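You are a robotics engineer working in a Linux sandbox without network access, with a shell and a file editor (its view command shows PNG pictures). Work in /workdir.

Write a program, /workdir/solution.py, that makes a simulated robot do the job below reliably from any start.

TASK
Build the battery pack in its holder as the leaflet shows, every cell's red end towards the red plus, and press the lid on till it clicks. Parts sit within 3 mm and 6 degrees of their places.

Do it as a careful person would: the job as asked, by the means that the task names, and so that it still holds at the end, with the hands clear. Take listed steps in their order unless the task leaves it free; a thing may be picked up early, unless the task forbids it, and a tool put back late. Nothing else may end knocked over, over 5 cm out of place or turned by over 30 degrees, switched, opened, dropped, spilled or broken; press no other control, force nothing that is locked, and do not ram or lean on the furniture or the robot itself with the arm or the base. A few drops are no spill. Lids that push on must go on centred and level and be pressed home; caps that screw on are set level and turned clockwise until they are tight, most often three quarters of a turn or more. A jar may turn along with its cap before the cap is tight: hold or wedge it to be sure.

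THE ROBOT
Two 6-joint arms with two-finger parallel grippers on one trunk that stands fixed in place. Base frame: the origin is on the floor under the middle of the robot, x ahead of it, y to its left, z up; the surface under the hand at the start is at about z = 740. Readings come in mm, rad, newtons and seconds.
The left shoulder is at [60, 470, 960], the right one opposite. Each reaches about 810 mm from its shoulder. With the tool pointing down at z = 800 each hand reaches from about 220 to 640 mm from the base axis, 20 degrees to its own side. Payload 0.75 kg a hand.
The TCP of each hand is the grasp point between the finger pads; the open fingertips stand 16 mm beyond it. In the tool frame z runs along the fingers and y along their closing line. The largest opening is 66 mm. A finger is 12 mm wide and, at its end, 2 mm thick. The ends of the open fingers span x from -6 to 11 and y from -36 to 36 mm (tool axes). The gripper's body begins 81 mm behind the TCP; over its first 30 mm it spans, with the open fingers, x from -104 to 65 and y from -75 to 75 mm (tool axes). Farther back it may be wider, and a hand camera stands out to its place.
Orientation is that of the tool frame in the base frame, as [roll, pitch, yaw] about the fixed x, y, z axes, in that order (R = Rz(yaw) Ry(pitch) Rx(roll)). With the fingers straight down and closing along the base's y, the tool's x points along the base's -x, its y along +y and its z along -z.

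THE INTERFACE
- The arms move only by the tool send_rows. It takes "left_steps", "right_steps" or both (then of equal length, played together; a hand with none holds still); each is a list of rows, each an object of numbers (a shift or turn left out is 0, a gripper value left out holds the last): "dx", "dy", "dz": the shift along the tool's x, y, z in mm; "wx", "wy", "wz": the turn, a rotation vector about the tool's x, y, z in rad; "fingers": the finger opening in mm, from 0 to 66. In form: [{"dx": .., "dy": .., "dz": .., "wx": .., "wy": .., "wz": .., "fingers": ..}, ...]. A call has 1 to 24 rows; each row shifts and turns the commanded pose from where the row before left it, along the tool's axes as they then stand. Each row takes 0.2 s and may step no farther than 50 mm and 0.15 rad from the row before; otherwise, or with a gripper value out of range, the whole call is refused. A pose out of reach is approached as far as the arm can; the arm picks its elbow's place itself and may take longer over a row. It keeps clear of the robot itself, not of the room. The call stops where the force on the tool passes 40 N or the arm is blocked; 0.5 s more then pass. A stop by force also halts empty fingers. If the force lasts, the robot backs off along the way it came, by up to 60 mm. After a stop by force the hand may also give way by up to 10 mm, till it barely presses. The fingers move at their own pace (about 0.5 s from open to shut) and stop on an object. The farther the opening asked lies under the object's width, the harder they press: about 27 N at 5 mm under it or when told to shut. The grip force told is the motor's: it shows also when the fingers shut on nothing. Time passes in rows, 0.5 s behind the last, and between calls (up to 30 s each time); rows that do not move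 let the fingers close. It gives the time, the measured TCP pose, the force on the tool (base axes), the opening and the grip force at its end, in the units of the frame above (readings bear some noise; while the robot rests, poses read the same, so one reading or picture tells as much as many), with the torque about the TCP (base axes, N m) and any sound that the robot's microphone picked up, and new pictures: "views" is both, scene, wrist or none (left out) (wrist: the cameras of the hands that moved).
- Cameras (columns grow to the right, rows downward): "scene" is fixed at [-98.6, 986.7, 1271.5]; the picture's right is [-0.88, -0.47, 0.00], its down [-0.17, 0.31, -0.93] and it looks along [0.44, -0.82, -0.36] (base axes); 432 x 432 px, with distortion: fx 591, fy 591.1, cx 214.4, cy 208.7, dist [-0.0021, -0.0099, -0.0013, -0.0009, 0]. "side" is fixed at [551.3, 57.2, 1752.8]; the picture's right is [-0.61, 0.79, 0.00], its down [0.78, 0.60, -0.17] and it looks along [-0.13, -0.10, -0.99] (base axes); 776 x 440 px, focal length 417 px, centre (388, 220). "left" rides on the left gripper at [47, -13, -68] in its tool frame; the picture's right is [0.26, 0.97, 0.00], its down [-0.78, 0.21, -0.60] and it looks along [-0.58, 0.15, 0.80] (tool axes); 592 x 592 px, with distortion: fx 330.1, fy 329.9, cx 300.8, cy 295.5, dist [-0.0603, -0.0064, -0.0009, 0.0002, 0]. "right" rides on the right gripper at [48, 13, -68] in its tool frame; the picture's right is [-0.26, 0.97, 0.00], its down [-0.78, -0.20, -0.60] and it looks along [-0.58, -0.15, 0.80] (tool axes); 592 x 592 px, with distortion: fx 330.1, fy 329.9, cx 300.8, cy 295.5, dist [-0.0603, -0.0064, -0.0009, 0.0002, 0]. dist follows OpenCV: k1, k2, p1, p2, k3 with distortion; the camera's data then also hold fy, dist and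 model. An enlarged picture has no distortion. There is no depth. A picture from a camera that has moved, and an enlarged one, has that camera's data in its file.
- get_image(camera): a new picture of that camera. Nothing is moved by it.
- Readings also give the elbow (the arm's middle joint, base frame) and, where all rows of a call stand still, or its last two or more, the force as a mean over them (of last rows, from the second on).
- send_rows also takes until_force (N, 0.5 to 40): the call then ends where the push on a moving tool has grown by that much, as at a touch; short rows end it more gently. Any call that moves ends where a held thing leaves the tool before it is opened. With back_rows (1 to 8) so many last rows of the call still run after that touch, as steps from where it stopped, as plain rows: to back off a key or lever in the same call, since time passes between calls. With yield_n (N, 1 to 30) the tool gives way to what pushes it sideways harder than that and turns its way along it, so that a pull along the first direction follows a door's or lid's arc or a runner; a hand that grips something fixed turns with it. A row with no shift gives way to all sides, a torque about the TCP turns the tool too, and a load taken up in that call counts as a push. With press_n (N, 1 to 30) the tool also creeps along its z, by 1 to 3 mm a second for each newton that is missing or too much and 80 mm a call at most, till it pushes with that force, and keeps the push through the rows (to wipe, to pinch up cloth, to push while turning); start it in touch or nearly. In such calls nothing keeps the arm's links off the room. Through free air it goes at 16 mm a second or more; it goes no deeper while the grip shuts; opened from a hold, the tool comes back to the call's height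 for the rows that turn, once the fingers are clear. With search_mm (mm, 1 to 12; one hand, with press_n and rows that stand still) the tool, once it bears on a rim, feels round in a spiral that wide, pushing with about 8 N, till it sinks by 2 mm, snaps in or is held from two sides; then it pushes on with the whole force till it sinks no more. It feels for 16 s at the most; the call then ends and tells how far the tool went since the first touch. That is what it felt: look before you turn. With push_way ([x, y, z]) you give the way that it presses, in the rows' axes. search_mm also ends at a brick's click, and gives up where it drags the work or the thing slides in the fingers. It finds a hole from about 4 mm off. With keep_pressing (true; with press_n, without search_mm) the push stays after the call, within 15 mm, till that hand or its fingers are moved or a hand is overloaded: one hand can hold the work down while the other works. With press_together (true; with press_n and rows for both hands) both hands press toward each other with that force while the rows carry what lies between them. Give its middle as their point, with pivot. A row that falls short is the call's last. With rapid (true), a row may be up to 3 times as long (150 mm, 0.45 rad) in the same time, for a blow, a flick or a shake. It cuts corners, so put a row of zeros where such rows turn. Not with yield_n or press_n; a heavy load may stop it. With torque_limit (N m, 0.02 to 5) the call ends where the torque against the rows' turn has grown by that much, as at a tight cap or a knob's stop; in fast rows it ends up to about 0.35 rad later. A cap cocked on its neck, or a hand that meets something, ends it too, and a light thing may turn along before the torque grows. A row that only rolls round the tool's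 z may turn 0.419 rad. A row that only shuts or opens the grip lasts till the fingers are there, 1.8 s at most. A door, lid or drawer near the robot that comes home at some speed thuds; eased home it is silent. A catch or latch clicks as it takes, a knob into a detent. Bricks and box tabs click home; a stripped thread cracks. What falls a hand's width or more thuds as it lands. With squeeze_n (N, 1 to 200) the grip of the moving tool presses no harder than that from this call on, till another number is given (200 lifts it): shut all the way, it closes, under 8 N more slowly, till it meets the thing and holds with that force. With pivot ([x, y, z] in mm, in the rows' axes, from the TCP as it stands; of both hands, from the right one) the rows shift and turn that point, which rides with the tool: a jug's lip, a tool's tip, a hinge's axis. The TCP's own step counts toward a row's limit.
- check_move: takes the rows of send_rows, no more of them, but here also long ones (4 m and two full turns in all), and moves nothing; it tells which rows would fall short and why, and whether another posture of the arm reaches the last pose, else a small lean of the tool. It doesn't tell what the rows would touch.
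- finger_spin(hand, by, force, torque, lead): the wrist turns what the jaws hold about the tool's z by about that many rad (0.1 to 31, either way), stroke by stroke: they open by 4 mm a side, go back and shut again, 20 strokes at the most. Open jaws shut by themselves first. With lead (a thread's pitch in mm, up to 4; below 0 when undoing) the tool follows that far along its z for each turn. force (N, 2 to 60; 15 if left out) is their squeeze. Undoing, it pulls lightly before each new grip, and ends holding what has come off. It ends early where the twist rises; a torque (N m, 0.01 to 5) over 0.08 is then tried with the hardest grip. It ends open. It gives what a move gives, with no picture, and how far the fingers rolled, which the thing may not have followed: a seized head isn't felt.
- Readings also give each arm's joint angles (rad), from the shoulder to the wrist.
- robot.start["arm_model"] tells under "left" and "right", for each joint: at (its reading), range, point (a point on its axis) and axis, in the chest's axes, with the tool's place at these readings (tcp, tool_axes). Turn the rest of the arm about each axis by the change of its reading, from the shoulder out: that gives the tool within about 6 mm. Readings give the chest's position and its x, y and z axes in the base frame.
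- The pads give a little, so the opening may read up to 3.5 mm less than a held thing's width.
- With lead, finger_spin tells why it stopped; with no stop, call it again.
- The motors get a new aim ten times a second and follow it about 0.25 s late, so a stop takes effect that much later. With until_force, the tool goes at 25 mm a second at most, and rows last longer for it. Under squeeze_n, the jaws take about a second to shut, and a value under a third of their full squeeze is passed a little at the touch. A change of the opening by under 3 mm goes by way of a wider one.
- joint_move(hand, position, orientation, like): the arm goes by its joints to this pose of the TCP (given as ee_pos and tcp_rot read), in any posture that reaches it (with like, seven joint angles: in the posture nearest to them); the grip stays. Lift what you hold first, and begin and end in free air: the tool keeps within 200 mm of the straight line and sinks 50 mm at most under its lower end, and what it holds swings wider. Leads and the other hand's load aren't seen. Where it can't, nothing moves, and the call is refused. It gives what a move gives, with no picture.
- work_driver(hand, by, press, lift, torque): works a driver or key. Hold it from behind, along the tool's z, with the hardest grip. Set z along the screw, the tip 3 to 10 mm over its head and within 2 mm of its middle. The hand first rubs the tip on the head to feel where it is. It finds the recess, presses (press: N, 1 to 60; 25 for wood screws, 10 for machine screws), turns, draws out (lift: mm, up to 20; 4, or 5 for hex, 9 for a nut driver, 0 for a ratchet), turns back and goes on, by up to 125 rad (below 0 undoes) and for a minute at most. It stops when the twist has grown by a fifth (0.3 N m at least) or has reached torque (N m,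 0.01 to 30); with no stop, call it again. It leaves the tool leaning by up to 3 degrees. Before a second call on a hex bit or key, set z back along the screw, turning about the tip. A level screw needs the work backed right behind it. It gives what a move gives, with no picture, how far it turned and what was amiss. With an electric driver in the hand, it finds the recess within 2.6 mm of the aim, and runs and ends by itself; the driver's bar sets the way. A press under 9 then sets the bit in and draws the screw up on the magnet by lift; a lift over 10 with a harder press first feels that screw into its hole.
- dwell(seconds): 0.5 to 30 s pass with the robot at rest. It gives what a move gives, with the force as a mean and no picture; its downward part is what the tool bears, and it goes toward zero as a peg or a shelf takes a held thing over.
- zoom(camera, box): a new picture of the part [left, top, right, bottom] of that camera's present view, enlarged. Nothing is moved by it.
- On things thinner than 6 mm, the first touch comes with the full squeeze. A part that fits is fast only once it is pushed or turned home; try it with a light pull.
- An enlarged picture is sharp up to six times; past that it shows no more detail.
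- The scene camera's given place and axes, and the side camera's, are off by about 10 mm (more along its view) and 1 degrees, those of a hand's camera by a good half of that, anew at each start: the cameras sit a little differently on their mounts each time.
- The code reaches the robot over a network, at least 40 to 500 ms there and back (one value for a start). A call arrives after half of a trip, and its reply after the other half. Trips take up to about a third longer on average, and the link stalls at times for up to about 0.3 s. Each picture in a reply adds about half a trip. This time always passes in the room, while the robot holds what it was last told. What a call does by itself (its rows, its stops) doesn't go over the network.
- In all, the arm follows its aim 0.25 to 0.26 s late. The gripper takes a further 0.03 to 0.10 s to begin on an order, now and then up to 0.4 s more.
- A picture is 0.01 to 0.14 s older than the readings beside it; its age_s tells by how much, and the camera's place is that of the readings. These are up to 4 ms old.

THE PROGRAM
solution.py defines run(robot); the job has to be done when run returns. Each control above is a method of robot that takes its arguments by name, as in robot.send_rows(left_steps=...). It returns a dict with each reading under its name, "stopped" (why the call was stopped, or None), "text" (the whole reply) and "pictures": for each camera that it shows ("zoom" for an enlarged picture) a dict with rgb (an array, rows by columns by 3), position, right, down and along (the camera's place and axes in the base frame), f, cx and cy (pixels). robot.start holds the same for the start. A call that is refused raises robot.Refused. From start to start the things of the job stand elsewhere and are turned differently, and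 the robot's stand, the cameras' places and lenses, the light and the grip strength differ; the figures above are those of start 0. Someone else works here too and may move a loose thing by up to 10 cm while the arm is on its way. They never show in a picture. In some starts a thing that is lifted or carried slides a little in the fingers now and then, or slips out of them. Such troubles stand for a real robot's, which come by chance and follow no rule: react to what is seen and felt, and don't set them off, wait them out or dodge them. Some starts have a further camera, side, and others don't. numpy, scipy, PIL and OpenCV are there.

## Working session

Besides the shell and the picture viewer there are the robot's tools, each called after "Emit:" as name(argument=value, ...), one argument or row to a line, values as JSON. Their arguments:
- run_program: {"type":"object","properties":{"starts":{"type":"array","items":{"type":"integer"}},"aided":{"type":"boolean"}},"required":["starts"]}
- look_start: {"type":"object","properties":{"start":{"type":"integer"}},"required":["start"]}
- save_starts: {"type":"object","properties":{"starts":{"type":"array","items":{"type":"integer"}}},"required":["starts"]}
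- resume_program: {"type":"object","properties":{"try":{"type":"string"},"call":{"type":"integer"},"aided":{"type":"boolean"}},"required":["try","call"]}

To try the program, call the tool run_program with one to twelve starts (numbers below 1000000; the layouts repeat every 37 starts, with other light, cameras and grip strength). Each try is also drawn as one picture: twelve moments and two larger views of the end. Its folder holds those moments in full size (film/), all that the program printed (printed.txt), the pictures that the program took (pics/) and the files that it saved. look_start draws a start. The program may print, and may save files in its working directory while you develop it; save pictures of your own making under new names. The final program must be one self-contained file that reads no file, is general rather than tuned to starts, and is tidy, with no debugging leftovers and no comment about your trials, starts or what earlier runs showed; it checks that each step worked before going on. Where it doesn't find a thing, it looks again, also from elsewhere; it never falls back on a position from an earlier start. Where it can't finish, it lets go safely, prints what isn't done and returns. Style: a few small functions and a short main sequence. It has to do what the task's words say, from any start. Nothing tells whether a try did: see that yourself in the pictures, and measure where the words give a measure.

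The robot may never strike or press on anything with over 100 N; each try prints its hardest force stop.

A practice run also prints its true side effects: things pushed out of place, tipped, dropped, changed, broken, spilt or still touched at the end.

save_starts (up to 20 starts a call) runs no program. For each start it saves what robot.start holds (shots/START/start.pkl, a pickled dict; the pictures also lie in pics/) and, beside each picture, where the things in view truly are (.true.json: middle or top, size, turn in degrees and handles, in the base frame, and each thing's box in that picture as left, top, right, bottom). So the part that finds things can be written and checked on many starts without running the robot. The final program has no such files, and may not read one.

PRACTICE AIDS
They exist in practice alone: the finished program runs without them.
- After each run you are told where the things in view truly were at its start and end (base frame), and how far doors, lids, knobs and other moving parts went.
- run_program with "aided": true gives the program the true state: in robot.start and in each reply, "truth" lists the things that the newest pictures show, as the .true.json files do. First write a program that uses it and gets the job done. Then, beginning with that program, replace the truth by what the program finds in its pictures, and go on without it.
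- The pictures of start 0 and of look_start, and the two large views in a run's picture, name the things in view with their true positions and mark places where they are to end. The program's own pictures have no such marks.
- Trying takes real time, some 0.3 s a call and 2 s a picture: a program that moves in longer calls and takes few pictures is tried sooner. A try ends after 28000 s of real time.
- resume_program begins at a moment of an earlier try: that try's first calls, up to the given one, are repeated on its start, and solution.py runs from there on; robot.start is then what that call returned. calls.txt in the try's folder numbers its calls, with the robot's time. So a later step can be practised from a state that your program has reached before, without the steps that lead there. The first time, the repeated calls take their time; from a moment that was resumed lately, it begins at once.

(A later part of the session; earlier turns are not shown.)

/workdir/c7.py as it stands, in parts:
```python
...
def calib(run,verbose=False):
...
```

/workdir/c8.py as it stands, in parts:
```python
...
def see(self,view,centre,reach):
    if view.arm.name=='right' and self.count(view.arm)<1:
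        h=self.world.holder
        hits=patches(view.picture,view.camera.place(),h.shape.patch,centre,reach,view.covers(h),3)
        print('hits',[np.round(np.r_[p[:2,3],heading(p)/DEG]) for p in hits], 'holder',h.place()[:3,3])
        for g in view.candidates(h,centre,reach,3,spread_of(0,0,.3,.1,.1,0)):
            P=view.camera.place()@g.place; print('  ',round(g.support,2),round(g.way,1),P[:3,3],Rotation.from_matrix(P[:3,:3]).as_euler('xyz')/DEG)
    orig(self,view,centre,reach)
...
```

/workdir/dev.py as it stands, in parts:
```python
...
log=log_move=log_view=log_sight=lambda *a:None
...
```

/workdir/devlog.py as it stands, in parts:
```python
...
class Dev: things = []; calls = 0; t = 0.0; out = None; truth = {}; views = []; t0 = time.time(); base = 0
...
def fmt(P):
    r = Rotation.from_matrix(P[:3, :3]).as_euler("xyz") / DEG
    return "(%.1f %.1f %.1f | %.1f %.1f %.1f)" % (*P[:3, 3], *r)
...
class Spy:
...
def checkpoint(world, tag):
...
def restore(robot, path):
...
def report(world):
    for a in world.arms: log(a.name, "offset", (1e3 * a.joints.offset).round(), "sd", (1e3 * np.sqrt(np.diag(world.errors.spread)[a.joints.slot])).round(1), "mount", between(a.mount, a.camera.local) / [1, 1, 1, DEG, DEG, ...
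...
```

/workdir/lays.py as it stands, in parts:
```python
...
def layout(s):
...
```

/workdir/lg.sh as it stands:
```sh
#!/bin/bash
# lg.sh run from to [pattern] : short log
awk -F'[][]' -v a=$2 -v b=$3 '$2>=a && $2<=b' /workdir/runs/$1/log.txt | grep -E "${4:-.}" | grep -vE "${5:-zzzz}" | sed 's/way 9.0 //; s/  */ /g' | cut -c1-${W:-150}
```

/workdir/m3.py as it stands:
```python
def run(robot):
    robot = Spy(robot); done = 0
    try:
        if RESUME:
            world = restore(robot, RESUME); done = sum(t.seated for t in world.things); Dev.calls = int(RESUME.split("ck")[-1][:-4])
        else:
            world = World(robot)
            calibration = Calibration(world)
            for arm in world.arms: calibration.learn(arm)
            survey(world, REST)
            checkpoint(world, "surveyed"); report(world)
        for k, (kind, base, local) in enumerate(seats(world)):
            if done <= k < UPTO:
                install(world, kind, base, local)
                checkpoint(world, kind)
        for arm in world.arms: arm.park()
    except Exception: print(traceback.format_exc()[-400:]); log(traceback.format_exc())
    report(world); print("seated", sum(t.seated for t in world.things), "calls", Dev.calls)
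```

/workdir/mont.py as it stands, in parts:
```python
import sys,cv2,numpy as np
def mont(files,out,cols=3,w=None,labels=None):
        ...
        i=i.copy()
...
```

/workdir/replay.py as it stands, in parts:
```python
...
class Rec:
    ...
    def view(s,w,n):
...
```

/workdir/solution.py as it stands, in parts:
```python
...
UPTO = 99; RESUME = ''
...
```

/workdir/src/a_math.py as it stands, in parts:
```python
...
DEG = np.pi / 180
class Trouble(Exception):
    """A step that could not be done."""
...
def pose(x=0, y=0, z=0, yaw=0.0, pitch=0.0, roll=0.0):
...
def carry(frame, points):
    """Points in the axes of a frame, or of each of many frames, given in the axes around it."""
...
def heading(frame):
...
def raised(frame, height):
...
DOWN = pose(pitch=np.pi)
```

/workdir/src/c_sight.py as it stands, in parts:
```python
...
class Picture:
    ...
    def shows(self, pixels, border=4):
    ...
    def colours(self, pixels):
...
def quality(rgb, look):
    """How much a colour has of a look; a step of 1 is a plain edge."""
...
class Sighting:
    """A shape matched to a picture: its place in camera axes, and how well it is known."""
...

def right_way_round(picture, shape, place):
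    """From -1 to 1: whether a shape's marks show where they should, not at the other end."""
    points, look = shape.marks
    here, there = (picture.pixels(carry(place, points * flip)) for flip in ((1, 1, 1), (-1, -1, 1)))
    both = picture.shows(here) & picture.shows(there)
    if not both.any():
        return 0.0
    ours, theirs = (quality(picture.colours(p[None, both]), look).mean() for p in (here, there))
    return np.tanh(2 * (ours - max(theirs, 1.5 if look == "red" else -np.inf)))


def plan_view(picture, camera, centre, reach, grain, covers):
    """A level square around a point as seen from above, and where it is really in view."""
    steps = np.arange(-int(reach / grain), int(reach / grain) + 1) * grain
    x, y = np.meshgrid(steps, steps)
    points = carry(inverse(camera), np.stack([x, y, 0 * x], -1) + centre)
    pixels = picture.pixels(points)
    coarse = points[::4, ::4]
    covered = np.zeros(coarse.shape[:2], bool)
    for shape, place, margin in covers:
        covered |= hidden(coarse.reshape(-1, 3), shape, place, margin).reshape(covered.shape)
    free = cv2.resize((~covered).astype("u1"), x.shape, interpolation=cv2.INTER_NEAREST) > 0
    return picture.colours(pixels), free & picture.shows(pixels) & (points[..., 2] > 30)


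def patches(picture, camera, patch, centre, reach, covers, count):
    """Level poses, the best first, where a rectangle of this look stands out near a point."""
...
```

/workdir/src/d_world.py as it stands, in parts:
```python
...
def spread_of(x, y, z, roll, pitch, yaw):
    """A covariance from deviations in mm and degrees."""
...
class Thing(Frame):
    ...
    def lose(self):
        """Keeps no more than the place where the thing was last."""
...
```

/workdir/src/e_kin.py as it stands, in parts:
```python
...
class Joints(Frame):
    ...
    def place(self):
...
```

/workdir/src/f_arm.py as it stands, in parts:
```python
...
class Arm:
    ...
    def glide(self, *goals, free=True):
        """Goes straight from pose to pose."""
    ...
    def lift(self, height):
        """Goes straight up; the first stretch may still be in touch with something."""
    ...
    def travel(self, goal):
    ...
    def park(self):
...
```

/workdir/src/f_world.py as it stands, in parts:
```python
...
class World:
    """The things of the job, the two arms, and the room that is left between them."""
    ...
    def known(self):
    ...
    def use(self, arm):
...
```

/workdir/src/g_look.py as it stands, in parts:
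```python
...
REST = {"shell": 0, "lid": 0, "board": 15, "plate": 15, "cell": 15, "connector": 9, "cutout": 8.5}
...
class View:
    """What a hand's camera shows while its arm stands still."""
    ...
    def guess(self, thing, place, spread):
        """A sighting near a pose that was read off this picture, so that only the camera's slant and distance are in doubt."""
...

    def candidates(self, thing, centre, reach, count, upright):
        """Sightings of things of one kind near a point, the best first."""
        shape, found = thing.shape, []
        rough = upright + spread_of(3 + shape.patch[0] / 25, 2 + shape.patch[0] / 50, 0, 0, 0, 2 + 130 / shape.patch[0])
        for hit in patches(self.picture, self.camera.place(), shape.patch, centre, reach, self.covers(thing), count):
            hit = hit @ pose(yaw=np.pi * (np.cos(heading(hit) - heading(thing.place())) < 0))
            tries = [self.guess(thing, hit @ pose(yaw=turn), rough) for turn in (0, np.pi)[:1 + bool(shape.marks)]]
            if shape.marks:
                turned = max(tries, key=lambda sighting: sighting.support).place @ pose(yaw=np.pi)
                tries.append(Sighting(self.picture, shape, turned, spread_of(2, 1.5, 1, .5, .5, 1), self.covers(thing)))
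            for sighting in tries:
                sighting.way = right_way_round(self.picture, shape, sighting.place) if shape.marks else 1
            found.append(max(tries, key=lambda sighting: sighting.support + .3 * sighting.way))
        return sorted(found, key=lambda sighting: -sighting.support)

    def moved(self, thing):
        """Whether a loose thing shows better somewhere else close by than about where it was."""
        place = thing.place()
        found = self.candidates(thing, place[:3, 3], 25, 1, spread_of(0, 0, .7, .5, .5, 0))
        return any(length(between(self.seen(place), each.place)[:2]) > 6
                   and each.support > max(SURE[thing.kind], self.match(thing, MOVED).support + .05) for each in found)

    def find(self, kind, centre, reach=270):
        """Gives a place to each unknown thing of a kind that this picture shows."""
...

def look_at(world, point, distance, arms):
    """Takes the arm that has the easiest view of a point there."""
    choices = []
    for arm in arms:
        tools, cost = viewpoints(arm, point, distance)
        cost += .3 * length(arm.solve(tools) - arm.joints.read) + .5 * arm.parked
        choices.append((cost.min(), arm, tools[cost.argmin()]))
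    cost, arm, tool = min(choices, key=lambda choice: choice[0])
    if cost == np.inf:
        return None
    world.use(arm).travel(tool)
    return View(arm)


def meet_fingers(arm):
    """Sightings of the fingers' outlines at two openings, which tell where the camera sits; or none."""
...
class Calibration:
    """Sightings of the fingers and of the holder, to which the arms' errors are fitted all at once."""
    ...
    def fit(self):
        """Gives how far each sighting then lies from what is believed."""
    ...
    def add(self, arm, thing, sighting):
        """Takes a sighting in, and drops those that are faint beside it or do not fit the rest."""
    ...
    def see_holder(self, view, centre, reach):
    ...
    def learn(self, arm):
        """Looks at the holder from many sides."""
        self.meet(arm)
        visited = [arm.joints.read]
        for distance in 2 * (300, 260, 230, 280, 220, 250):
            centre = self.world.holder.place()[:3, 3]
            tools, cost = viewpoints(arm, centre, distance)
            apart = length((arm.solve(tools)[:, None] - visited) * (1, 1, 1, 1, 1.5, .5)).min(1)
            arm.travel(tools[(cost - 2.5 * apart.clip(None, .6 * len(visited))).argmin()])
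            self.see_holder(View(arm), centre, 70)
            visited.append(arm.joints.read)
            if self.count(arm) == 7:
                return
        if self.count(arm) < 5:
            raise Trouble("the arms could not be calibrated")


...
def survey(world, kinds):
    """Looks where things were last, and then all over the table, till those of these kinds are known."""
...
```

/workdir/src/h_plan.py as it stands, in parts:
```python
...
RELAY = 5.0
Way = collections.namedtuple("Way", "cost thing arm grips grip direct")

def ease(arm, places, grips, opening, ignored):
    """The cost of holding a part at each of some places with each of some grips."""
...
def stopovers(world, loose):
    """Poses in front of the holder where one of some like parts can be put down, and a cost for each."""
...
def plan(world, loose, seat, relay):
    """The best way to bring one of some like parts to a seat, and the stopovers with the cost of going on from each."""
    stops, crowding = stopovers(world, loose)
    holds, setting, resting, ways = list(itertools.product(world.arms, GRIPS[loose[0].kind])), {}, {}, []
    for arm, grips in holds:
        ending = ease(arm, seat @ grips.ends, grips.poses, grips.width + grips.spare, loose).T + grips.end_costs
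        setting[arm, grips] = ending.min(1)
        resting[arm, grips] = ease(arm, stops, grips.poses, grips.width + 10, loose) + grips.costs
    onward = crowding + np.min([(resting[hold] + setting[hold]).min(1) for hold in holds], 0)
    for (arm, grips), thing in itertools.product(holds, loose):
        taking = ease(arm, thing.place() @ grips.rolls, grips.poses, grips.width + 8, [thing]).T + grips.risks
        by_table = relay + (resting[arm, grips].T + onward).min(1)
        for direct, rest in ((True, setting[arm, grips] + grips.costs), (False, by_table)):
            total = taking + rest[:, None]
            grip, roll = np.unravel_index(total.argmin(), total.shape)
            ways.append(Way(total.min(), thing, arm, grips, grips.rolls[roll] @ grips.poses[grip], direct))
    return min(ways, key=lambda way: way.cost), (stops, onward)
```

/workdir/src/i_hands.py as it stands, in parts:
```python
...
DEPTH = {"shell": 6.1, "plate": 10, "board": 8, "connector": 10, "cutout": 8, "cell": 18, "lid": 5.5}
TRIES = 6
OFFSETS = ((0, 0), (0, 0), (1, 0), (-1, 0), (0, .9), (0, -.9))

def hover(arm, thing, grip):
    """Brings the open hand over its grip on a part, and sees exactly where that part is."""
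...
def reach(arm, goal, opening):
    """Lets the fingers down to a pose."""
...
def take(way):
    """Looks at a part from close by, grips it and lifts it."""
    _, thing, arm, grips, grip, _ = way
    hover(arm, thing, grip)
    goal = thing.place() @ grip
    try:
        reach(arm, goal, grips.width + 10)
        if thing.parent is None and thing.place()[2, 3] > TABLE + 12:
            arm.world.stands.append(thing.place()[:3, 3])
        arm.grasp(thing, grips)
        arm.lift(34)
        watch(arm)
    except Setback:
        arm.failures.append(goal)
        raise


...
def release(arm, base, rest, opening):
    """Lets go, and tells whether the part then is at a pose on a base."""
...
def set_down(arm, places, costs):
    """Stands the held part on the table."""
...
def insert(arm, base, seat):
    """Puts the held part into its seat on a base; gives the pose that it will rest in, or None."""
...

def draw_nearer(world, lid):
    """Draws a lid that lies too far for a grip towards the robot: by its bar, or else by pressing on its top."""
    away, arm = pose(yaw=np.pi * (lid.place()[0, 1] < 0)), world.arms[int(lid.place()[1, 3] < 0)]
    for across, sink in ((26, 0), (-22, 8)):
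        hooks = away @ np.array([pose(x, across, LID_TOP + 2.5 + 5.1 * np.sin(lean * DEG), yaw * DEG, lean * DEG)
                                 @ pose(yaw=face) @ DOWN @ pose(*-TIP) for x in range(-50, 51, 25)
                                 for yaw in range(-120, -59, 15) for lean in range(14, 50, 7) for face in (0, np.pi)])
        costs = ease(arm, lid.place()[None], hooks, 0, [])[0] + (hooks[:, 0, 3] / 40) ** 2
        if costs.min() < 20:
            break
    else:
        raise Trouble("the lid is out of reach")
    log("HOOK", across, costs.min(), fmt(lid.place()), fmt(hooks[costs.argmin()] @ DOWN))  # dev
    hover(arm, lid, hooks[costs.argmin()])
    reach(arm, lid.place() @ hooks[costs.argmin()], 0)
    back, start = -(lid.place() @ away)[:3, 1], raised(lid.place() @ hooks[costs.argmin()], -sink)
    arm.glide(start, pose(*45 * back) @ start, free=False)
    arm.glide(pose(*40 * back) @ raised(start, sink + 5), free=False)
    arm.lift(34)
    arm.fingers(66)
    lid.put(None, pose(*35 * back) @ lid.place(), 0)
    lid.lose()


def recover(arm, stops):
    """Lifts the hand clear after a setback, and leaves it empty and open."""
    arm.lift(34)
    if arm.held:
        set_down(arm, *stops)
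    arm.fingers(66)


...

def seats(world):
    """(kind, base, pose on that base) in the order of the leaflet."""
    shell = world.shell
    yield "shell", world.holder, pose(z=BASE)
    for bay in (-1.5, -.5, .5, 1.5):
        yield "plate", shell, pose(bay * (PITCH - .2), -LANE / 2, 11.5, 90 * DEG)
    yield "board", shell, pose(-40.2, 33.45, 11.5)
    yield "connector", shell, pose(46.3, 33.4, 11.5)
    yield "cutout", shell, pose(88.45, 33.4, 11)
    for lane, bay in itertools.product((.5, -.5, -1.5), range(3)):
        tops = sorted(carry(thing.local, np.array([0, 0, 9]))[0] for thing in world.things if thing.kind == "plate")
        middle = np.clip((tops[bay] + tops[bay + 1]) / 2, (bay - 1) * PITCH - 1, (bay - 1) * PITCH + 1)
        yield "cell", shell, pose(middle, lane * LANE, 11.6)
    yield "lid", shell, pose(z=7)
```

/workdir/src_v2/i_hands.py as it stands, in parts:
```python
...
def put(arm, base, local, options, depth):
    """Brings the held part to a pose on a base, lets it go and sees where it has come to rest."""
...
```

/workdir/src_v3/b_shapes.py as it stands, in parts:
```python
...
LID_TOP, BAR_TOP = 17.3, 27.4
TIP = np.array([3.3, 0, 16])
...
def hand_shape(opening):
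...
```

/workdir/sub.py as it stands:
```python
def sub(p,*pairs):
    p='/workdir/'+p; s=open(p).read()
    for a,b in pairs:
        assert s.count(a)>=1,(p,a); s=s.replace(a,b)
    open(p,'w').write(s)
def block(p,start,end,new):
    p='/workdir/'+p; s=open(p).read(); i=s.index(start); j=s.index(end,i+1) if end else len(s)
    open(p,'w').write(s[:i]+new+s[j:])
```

```bash
cd /workdir && W=130 ./lg.sh 021_start32 0 30 'view|finger|see|NOT|miss' '^\[[0-9]+\] +F ' | head -30; W=140 ./lg.sh 021_start25 60 150 'HOOK|reach|lid|TEXT' 'NOT' | head -30; W=110 ./lg.sh 021_start6 50 210 'view|see|HOOK|CHECK' | cut -d' ' -f1-4 | tr '\n' ' ' | sed 's/view left tool/L/g; s/view right tool/R/g' | cut -c1-1500; python show.py s=0.8 cols=3 lines=1 021_start32 4 9 12
```

```text
[3] view left tool (464.6 58.1 978.0 | -165.7 -14.9 -123.8) open 66.0
[5] view left tool (464.8 58.4 977.9 | -165.8 -14.8 -123.4) open 42.0
[7] view left tool (464.5 58.1 977.8 | -165.8 -15.1 -123.3) open 66.0
[7] fingers [np.float64(0.9031411898979215), np.float64(0.7920323511908922)] [-1.83 6.31 2.88 -0.27 -0. 0.66]
[7] misses [0.]
[7] misses [0. 0.]
[8] view left tool (465.3 58.5 975.7 | -165.7 -15.0 -123.2) open 66.0
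[10] view left tool (465.0 136.2 987.2 | -164.4 -14.9 -123.8) open 66.0
[12] view left tool (464.7 22.9 973.0 | -162.0 -29.3 -108.7) open 66.0
[14] view left tool (522.9 104.5 972.3 | -162.7 -28.9 -108.7) open 66.0
[16] view left tool (424.9 63.5 987.0 | -164.8 -14.1 -144.0) open 66.0
[18] view left tool (515.7 173.8 982.9 | -164.7 -14.6 -123.9) open 66.0
[20] view left tool (501.5 18.3 948.8 | -146.4 -25.6 -136.2) open 66.0
[65] see lid 0.94/84 way 0.7 (710.4 159.8 740.8 | -0.4 -0.4 -128.2) 
[77] lid True False (710.4 159.9 740.3 | -0.3 -0.2 -128.2) 
[77] HOOK -22 2.25 (710.4 159.9 740.3 | -0.3 -0.2 -128.2) (-2.6 -31.6 36.6 | -0.0 -49.0 75.0)
[81] see lid 0.76/112 (709.0 159.5 740.7 | 0.4 -0.2 -128.3) [ 1.17 -0.85 0.39 0.66 0.04 -0.18]
[89] reach [-0.12 0.95 -0.33]
[94] LOST lid (681.6 181.7 740.4 | 0.2 -0.1 -128.3)
[97] see lid 0.90/92 way 0.8 (707.6 163.1 741.3 | -0.2 -0.7 -128.3) 
[97] HOOK 26 5.48 (707.5 163.1 740.6 | -0.2 -0.3 -128.2) (27.6 16.4 36.6 | 0.0 -49.0 105.0)
[101] see lid 0.68/47 (707.4 163.2 740.2 | -0.3 -0.3 -128.4) [ 0.02 -0.16 -0.43 -0.05 0.06 -0.19]
[106] reach [ 0.1 -0.25 0.93]
[111] LOST lid (680.0 185.0 740.6 | -0.2 -0.3 -128.5)
[114] see lid 0.89/107 way 0.6 (679.6 184.8 740.7 | -0.6 -0.5 -132.5) 
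[114] HOOK 26 2.68 (679.6 184.8 740.4 | -0.5 -0.3 -132.5) (0.0 12.8 32.9 | 0.0 42.0 -90.0)
[117] see lid 0.85/110 (680.7 184.5 740.6 | -0.6 -0.2 -132.6) [-0.55 1.01 0.22 -0.09 0.06 -0.1 ]
[121] reach [ 0.05 -0.66 0.91]
[126] LOST lid (654.9 208.1 740.9 | -0.6 -0.2 -132.6)
[128] see lid 0.83/103 way 0.6 (658.2 206.2 740.9 | -0.3 -0.7 -131.9) 
[128] HOOK 26 1.48 (658.2 206.1 740.5 | -0.2 -0.4 -131.9) (-2.6 16.4 36.6 | -0.0 -49.0 75.0)
[132] see lid 0.73/99 (657.2 206.8 740.3 | 0.3 0.1 -131.6) [ 0.2 -1.19 -0.19 0.48 0.47 0.28]
[140] reach [1.23 0.01 0.81]
[145] LOST lid (630.9 229.6 740.2 | 0.2 -0.1 -131.7)
[50] R [50] see holder 0.64/229 [53] R [53] see holder 0.60/212 [55] R [55] see shell 0.62/303 [55] see plate 0.95/11 [55] see plate 0.91/9 [55] see cutout 0.82/4 [58] L [58] see board 0.62/22 [58] see plate 0.87/14 [58] see plate 0.84/14 [60] L [62] L [62] see connector 0.75/11 [64] L [66] L [68] L [70] L [73] R [73] see cell 0.69/14 [73] see cell 0.68/17 [73] see cell 0.67/16 [73] see cell 0.65/19 [73] see cell 0.64/15 [73] see cell 0.61/17 [73] see cell 0.61/15 [73] see cell 0.60/16 [73] see cell 0.59/16 [75] R [77] R [80] L [82] L [84] L [86] L [88] L [90] L [92] L [94] L [96] L [98] L [100] L [103] R [105] R [107] R [110] L [112] L [114] L [114] CHECKPOINT surveyed real [116] L [118] L [120] L [122] L [124] L [126] L [128] L [130] L [133] R [135] R [137] R [140] L [142] L [144] L [146] L [148] L [150] L [152] L [154] L [156] L [158] L [160] L [163] R [165] R [167] R [170] L [172] L [172] see lid 0.91/72 [172] HOOK 26 4.16 [175] L [175] see lid 0.85/95 [187] L [187] see lid 0.80/94 [187] HOOK 26 2.23 [192] L [192] see lid 0.77/103 [203] L [203] see lid 0.81/104 Traceback (most recent call last):
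  File "/workdir/show.py", line 26, in <module>
    if 'start' in a: run=a;S=sights(run);continue
                             ~~~~~~^^^^^
  File "/workdir/show.py", line 5, in sights
    S=[];f=open(f'/workdir/runs/{run}/sights.pkl','rb')
           ~~~~^^^^^^^^^^^^^^^^^^^^^^^^^^^^^^^^^^^^^^^^
FileNotFoundError: [Errno 2] No such file or directory: '/workdir/runs/021_start32/sights.pkl'
```

```bash
cd /workdir && W=140 ./lg.sh 021_start6 55 175 'lid' | awk '{split($4,a,"/"); if (a[1]>.4) print}' | head -12; python - <<'EOF'
import cv2
from mont import mont
A=[cv2.resize(cv2.imread(f'runs/{r}/v{n}.png'),None,fx=.7,fy=.7) for r,n in (('021_start32',8),('021_start32',12),('021_start32',20),('021_start6',62),('021_start6',64),('021_start6',172))]
mont(A,'tmp/m.png',3,None,['8','12','20','6:62','6:64','6:172'])
EOF
```

```text
[55] NOT lid 0.48/91 way 0.5 (355.9 44.2 739.5 | 0.3 -0.0 -99.0) 
[55] NOT lid 0.44/36 way 1.0 (445.0 284.1 740.0 | 0.1 -0.1 99.5) 
[60] NOT lid 0.56/28 way 0.4 (106.1 424.7 740.0 | -0.0 0.0 -89.7) 
[70] NOT lid 0.53/71 way 1.0 (782.1 389.9 739.6 | -1.3 -0.0 -120.9) 
[84] NOT lid 0.61/24 way 1.0 (104.9 -31.9 739.7 | 0.0 0.0 -89.8) 
[86] NOT lid 0.49/94 way 0.8 (359.0 45.0 740.0 | 0.2 0.3 -99.1) 
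[90] NOT lid 0.81/19 way 0.0 (100.8 365.9 740.0 | -0.0 -0.0 90.3) 
[96] NOT lid 0.56/11 way 0.0 (794.9 411.9 740.0 | -0.0 0.1 -120.6) 
[100] NOT lid 0.52/78 way 0.9 (788.4 400.0 739.6 | -0.4 0.0 -120.7) 
[103] NOT lid 0.52/14 way 0.8 (744.8 -221.0 740.0 | -0.0 0.0 -0.1) 
[110] NOT lid 0.59/76 way 0.9 (356.2 46.5 738.5 | 0.5 -0.0 -99.0) 
[114] lid False False (500.0 0.0 740.0 | 0.0 0.0 -90.0) 
```

View /workdir/tmp/m.png

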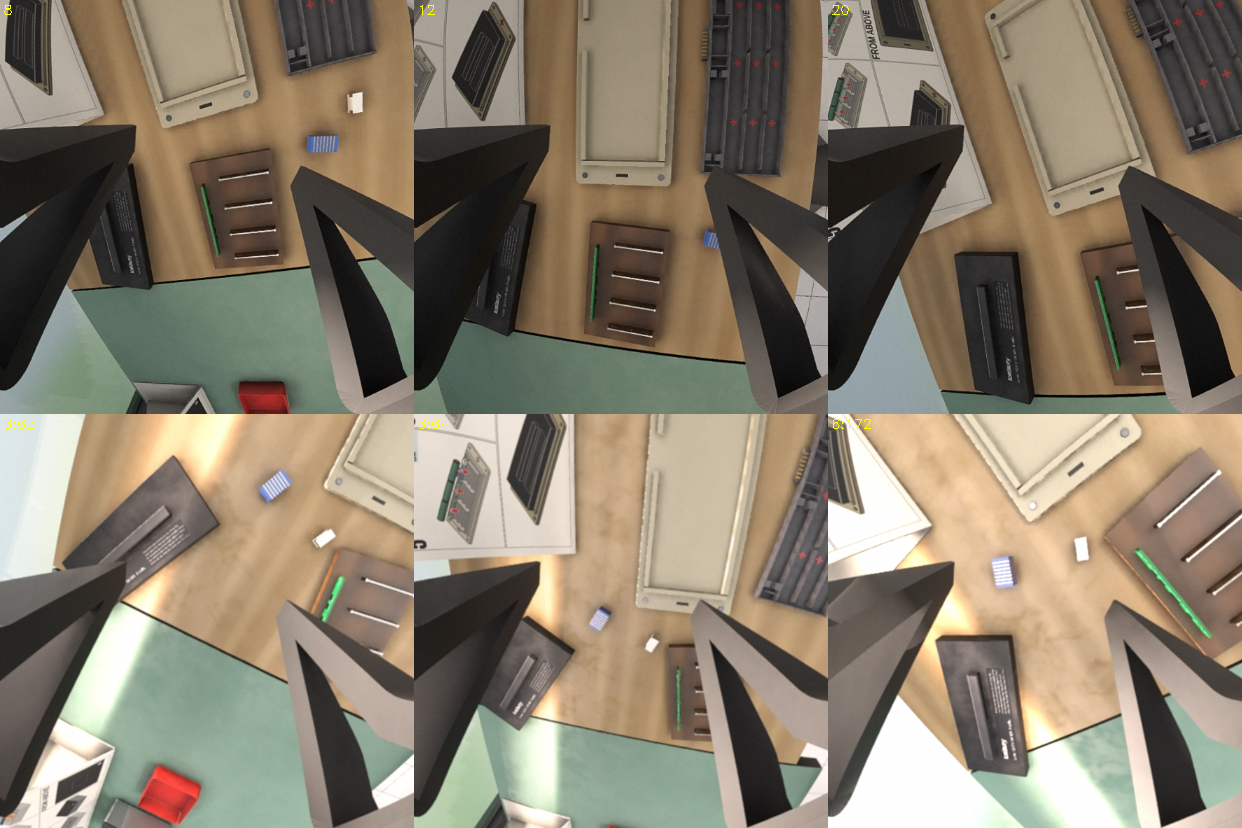

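```bash
cd /workdir && python show.py s=0.7 cols=3 lines=1 021_start6 66 68 70 96 98 100
```

```text
(no output)
```

View /workdir/tmp/m.png

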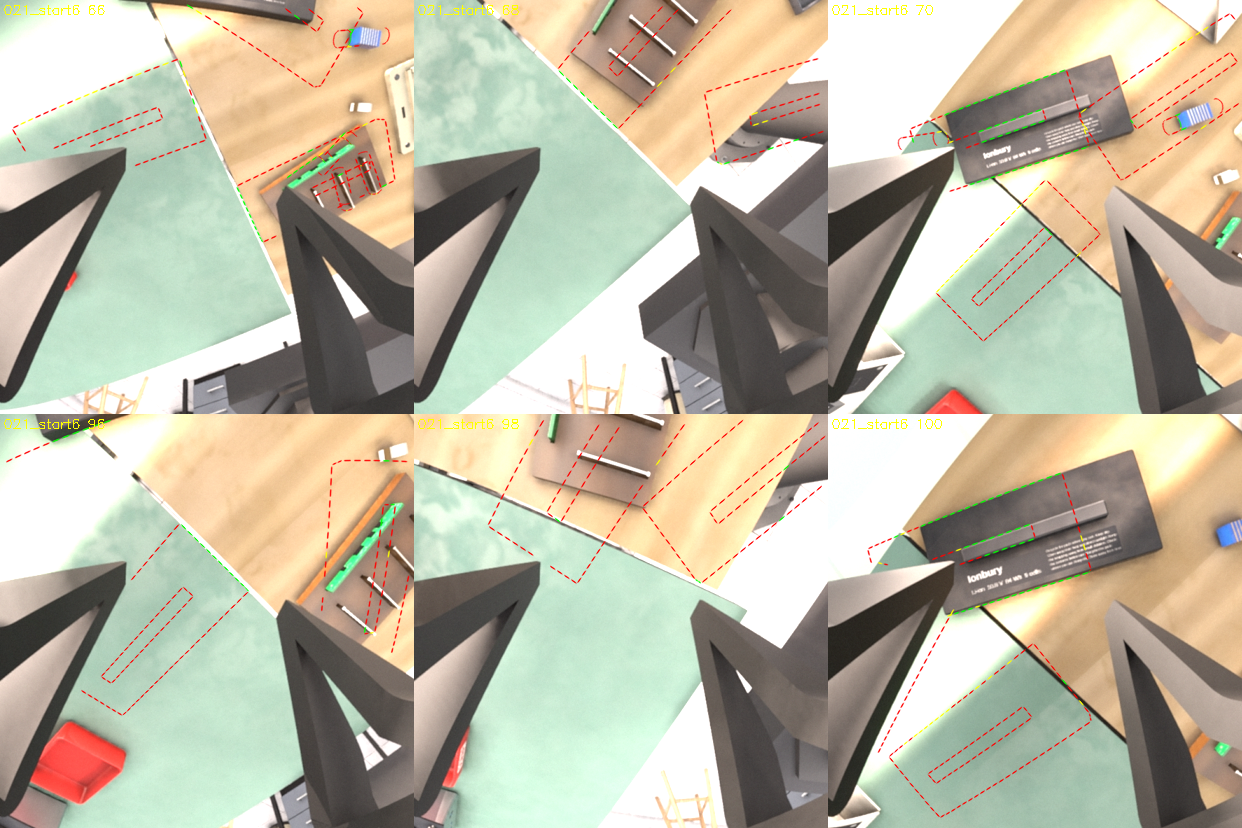

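```bash
cd /workdir && cat > e2.py <<'EOF'
from sub import *
block('src/g_look.py','    def candidates(','    def moved(','''    def variants(self, thing, sighting):
        """Sightings of a thing turned end for end, and of a long one slid along, beside a first one."""
        shape, covers, found = thing.shape, self.covers(thing), [sighting]
        long = shape.patch[0]
        if long > 100 and sighting.support > .3:
            spread = spread_of(long / 25, 1, 1, .3, .3, 1)
            slid = [Sighting(self.picture, shape, sighting.place @ pose(x=share * long), spread, covers)
                    for share in (-.3, -.2, -.1, .1, .2, .3)]
            found = [max(found + slid, key=lambda each: each.support * min(each.amount, .8 * sighting.amount))]
        if shape.marks:
            turned = found[0].place @ pose(yaw=np.pi)
            found.append(Sighting(self.picture, shape, turned, spread_of(2, 1.5, 1, .5, .5, 1), covers))
        return found

    def candidates(self, thing, centre, reach, count, upright):
        """Sightings of things of one kind near a point, the best first."""
        shape, found = thing.shape, []
        rough = upright + spread_of(3 + shape.patch[0] / 25, 2 + shape.patch[0] / 50, 0, 0, 0, 2 + 130 / shape.patch[0])
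        for hit in patches(self.picture, self.camera.place(), shape.patch, centre, reach, self.covers(thing), count):
            hit = hit @ pose(yaw=np.pi * (np.cos(heading(hit) - heading(thing.place())) < 0))
            tries = [self.guess(thing, hit @ pose(yaw=turn), rough) for turn in (0, np.pi)[:1 + bool(shape.marks)]]
            tries += self.variants(thing, max(tries, key=lambda sighting: sighting.support))
            for sighting in tries:
                sighting.way = right_way_round(self.picture, shape, sighting.place) if shape.marks else 1
            found.append(max(tries, key=lambda sighting: sighting.support + .3 * sighting.way))
        return sorted(found, key=lambda sighting: -sighting.support)

''')
block('src/c_sight.py','def right_way_round','def plan_view','''def right_way_round(picture, shape, place):
    """From -1 to 1: whether a shape's marks show where they should, not at the other end."""
    points, look = shape.marks
    here, there = (picture.pixels(carry(place, points * flip)) for flip in ((1, 1, 1), (-1, -1, 1)))
    both = picture.shows(here) & picture.shows(there)
    if both.any():
        ours, theirs = (quality(picture.colours(p[None, both]), look).mean() for p in (here, there))
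        return np.tanh(2 * (ours - max(theirs, 1.5 if look == "red" else -np.inf)))
    for pixels, hint in ((here, .2), (there, -.2)):
        if look == "red" and picture.shows(pixels).all():
            return hint * np.sign(quality(picture.colours(pixels[None]), look).mean() - 1.5)
    return 0.0


''')
block('src/i_hands.py','def draw_nearer','def recover','''def draw_nearer(world, lid):
    """Hooks the bar of a lid that lies too far for a grip, and draws it towards the robot."""
    away, arm = pose(yaw=np.pi * (lid.place()[0, 1] < 0)), world.arms[int(lid.place()[1, 3] < 0)]
    hooks = away @ np.array([pose(x, across, LID_TOP + height + 5.1 * np.sin(lean * DEG), yaw * DEG, lean * DEG)
                             @ pose(yaw=face) @ DOWN @ pose(*-TIP)
                             for x in range(-50, 51, 25) for across, height in ((26, 2.5), (20, 2.5), (16, 4.5))
                             for yaw in range(-120, -59, 15) for lean in range(14, 50, 7) for face in (0, np.pi)])
    tips = carry(hooks, TIP[None])[:, 0]
    costs = ease(arm, lid.place()[None], hooks, 0, [])[0] + (tips[:, 0] / 40) ** 2 - .3 * abs(tips[:, 1])
    if costs.min() == np.inf:
        raise Trouble("the lid is out of reach")
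    hook = hooks[costs.argmin()]
    log("HOOK", costs.min(), fmt(lid.place()), fmt(hook @ DOWN), tips[costs.argmin()])  # dev
    hover(arm, lid, hook)
    reach(arm, lid.place() @ hook, 0)
    back, start = -(lid.place() @ away)[:3, 1], arm.tool.place()
    arm.glide(pose(*50 * back) @ start, pose(*44 * back) @ raised(start, 5), free=False)
    arm.lift(34)
    arm.fingers(66)
    lid.put(None, pose(*38 * back) @ lid.place(), 0)
    lid.lose()


''')
EOF
python e2.py; cat > t15.py <<'EOF'
from lays import *
import dev
def hookcost(w):
    class Stop(Exception): pass
    out=[]
    def lg(*a):
        if a[0]=='HOOK': out.append('%.0f%s'%(a[1],a[-1].round())); raise Stop
    dev.log=lg; dev.fmt=lambda P:''
    try: draw_nearer(w,w.lid)
    except Stop: return out[0]
    except Trouble: return 'inf'
for s in (6,11,20,25,32,33):
    w=layout(s); P=w.lid.place(); line=f'{s} ({P[0,3]:.0f},{P[1,3]:.0f},{heading(P)/DEG:.0f})'
    for dx,dy in ((0,0),(5,-3),(10,-6),(20,-10)):
        w.lid.local=pose(dx,dy)@P; line+=' '+hookcost(w)
    print(line)
EOF
python t15.py; cat > c9.py <<'EOF'
from c7 import *
r,w,c,out,m=calib('021_start6'); dev.log_sight=lambda v,t,g,ok: print('  ',ok,round(g.support,2),round(g.way,1),(v.camera.place()@g.place)[:2,3]) if g.support>.4 else 0
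for n in (62,64,70,100):
    print(n); w.lid.known=False; t=time.process_time(); r.view(w,n).find('lid',np.array([700,300,740.])); print(time.process_time()-t)
class R2(Rec):
    def __init__(s,run):
        show.sights=lambda run:[]; Rec.__init__(s,run)
r=R2('021_start32'); w=World(r); c=Calibration(w); a=w.arms[0]
def fingers(op): r.n=(5,7)[op>50]; a.tool.shape=hand_shape(op)
a.fingers=fingers
for s in meet_fingers(a): c.add(a,a.tool,s)
for n in (8,10,12,14,16,18,20): print(n); c.see_holder(r.view(w,n),np.array([500,0,740.]),200)
print(c.fit())
EOF
sed -i "s/round(g.way,1)/round(getattr(g,'way',9),1)/" c9.py; python c9.py
```

```text
6 (759,336,59) -3[-25. -26.  24.] -3[-25. -26.  24.] -2[-50. -26.  24.] 8[-50. -20.  24.]
11 (683,193,66) -5[ -0. -26.  23.] -5[ -0. -26.  23.] -4[ -0. -26.  24.] -4[ -0. -26.  24.]
20 (746,211,110) -3[ 50. -26.  24.] -1[ 50. -26.  23.] 5[ 50. -26.  24.] 23[ 50. -16.  26.]
25 (711,157,51) 7[-25. -20.  24.] 9[-50. -16.  26.] inf inf
32 (704,159,77) -3[ 25. -26.  24.] -1[ 50. -26.  24.] 8[ 50. -20.  24.] inf
33 (724,184,91) -3[ 25. -26.  24.] -2[ 50. -26.  24.] 8[ 50. -20.  24.] inf
62
0.19751544699999712
64
   True 0.88 1.0 [753.61 341.1 ]
0.30275337899999855
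70
   True 0.88 1.0 [753.66 342.36]
0.331866809000001
100
   True 0.88 1.0 [753.91 342.04]
0.36973652300000026
8
10
12
   True 0.72 0.2 [ 502.22 -123.23]
14
   True 0.76 9 [495.48 -96.05]
16
   True 0.74 0.2 [518.29 -94.14]
18
   True 0.55 9 [517.42 -94.13]
20
   True 0.73 0.2 [518.25 -93.48]
[0.   0.   1.42 0.75 0.69 0.02]
```

```bash
cd /workdir && cat > e2.py <<'EOF'
from sub import *
block('src/i_hands.py','def recover','def seats(','''def bring(way, base, seat, stops):
    """Carries a part to its seat, or else to a stopover; tells whether it is seated."""
    take(way)
    rest = insert(way.arm, base, seat) if way.direct else None
    if rest is None:
        set_down(way.arm, *stops)
        return False
    return release(way.arm, base, rest, way.grips.width + way.grips.spare)


def install(world, kind, base, seat):
    """Brings a part of a kind to its seat, by way of the table where one grip does not do."""
    relay = RELAY
    for arm in world.arms:
        arm.failures.clear()
    for _ in range(TRIES[kind == "lid"]):
        try:
            if world.busy.held:
                set_down(world.busy, *stopovers(world, [world.busy.held]))
            survey(world, [kind])
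            loose = [thing for thing in world.known() if thing.kind == kind and not thing.seated]
            if not loose:
                raise Trouble(f"no {kind} was found")
            way, stops = plan(world, [thing for thing in loose if thing.parent] or loose, base.place() @ seat, relay)
            log("PLAN", kind, way.cost, way.arm.name, "at", fmt(way.thing.place()), "grip", fmt(way.grip @ DOWN), "direct", way.direct)  # dev
            if way.cost > 25 and kind == "lid":
                draw_nearer(world, way.thing)
            elif way.cost == np.inf:
                raise Trouble(f"the {kind} is out of reach")
            elif bring(way, base, seat, stops):
                way.thing.seated = True
                return
            else:
                relay *= 3
        except Setback as setback:
            print("Trying again:", setback)
            log("SETBACK", setback)  # dev
            world.busy.lift(34)
            if not world.busy.held:
                world.busy.fingers(66)
    raise Trouble(f"a {kind} could not be put in")


''')
sub('src/i_hands.py',('TRIES = 6\n','TRIES = 6, 9\n'))
sub('src/g_look.py',('''    if cost == np.inf:
        return None
    world.use(arm).travel(tool)
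    return View(arm)
''','''    return look_from(arm, tool) if cost < np.inf else None
'''),('def look_at(','''def look_from(arm, tool):
    """The view from a pose; None where the arm does not get there."""
    try:
        arm.world.use(arm).travel(tool)
    except Setback:
        return None
    return View(arm)


def look_at('''),
('''            arm.travel(tools[(cost - 2.5 * apart.clip(None, .6 * len(visited))).argmin()])
            self.see_holder(View(arm), centre, 70)
''','''            if view := look_from(arm, tools[(cost - 2.5 * apart.clip(None, .6 * len(visited))).argmin()]):
                self.see_holder(view, centre, 70)
'''))
open('/workdir/src/j_main.py','w').write('''

# ---------------------------------------------------------------- the job

def build(world):
    calibration = Calibration(world)
    for arm in world.arms:
        calibration.learn(arm)
    survey(world, REST)
    for kind, base, seat in seats(world):
        install(world, kind, base, seat)


def finish(world):
    """Puts down what is still held, and takes the hands clear."""
    for arm in sorted(world.arms, key=lambda arm: arm is not world.busy):
        try:
            if arm.held:
                set_down(arm, *stopovers(world, [arm.held]))
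            arm.park()
        except Trouble as trouble:
            print(f"The {arm.name} hand is not clear:", trouble)


def run(robot):
    world = World(robot)
    try:
        build(world)
    except (Trouble, robot.Refused) as trouble:
        print(f"Stopped, because {trouble}. Not put in:", ", ".join(thing.kind for thing in world.things[1:] if not thing.seated))
    finish(world)
''')
open('/workdir/m3.py','w').write('''def run(robot):
    robot = Spy(robot); done = 0
    try:
        if RESUME:
            world = restore(robot, RESUME); done = sum(t.seated for t in world.things); Dev.calls = int(RESUME.split("ck")[-1][:-4])
        else:
            world = World(robot)
            calibration = Calibration(world)
            for arm in world.arms: calibration.learn(arm)
            survey(world, REST)
            checkpoint(world, "surveyed"); report(world)
        for k, (kind, base, local) in enumerate(seats(world)):
            if done <= k < UPTO:
                install(world, kind, base, local)
                checkpoint(world, kind)
    except Exception: print(traceback.format_exc()[-300:]); log(traceback.format_exc())
    try: finish(world)
    except Exception: log(traceback.format_exc())
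    report(world); print("seated", sum(t.seated for t in world.things), "calls", Dev.calls)
''')
EOF
python e2.py
time timeout 500 python mock2.py 2 5 25 9
```

```text
2 (559,40) sh4l 0l 2l 5l 7l* 2r bo5l co9l cu21l* cu6r 8r* 3l 10r* 5l 7r 9r* 3l 10r* 4l 8r 8r* 2l 11r* 4l 11r* 3r li25l* li5l calls 699 over [0.   0.   0.07 0.   0.   0.  ]
5 (558,42) sh4l 0l 2l 4l 7l* 2r bo4l co21l* co8r cu12l* cu6r 8r* 2l 10r* 5l 7r 9r* 3l 10r* 4l 10r* 4r 10r* 3l 12r* 4l 14r* 3r li22l* li4l calls 718 over [0.   0.   0.04 0.   0.   0.  ]
25 (509,-62) sh2r 1l 5l 7l* 1r 7l* 1r bo5l co7r cu7l* cu1r 3r 1r 0r 3r 2r 1r 4r 2r 1r liinfl hook7 liinfl hook-6 li8l calls 575 over [0.   0.   0.   0.   0.17 0.  ]
9 (459,-60) sh2r 1l 4l 7l* 1r 7l* 1r bo2l co7l* co1r cu7l* cu1r 1r 0r 0r 2r 1r 1r 3r 2r 1r li6l calls 562 over [0. 0. 0. 0. 0. 0.]
real	1m57.591s
user	2m55.699s
sys	0m35.945s
```

```bash
cd /workdir && cat > e2.py <<'EOF'
from sub import *
sub('src/h_plan.py',('"cost thing arm grips grip direct"','"cost taking thing arm grips grip direct"'),
('ways.append(Way(total.min(), thing, arm, grips, grips.rolls[roll] @ grips.poses[grip], direct))','ways.append(Way(total.min(), taking[grip, roll], thing, arm, grips, grips.rolls[roll] @ grips.poses[grip], direct))'))
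sub('src/i_hands.py',('    _, thing, arm, grips, grip, _ = way\n','    thing, arm, grips, grip = way.thing, way.arm, way.grips, way.grip\n'),
('if way.cost > 25 and kind == "lid":','if kind == "lid" and (way.taking > 14 or way.cost == np.inf):'))
EOF
python e2.py; ./mk.sh m3.py; rm -rf src_v4; cp -r src src_v4
```

```text
(no output)
```

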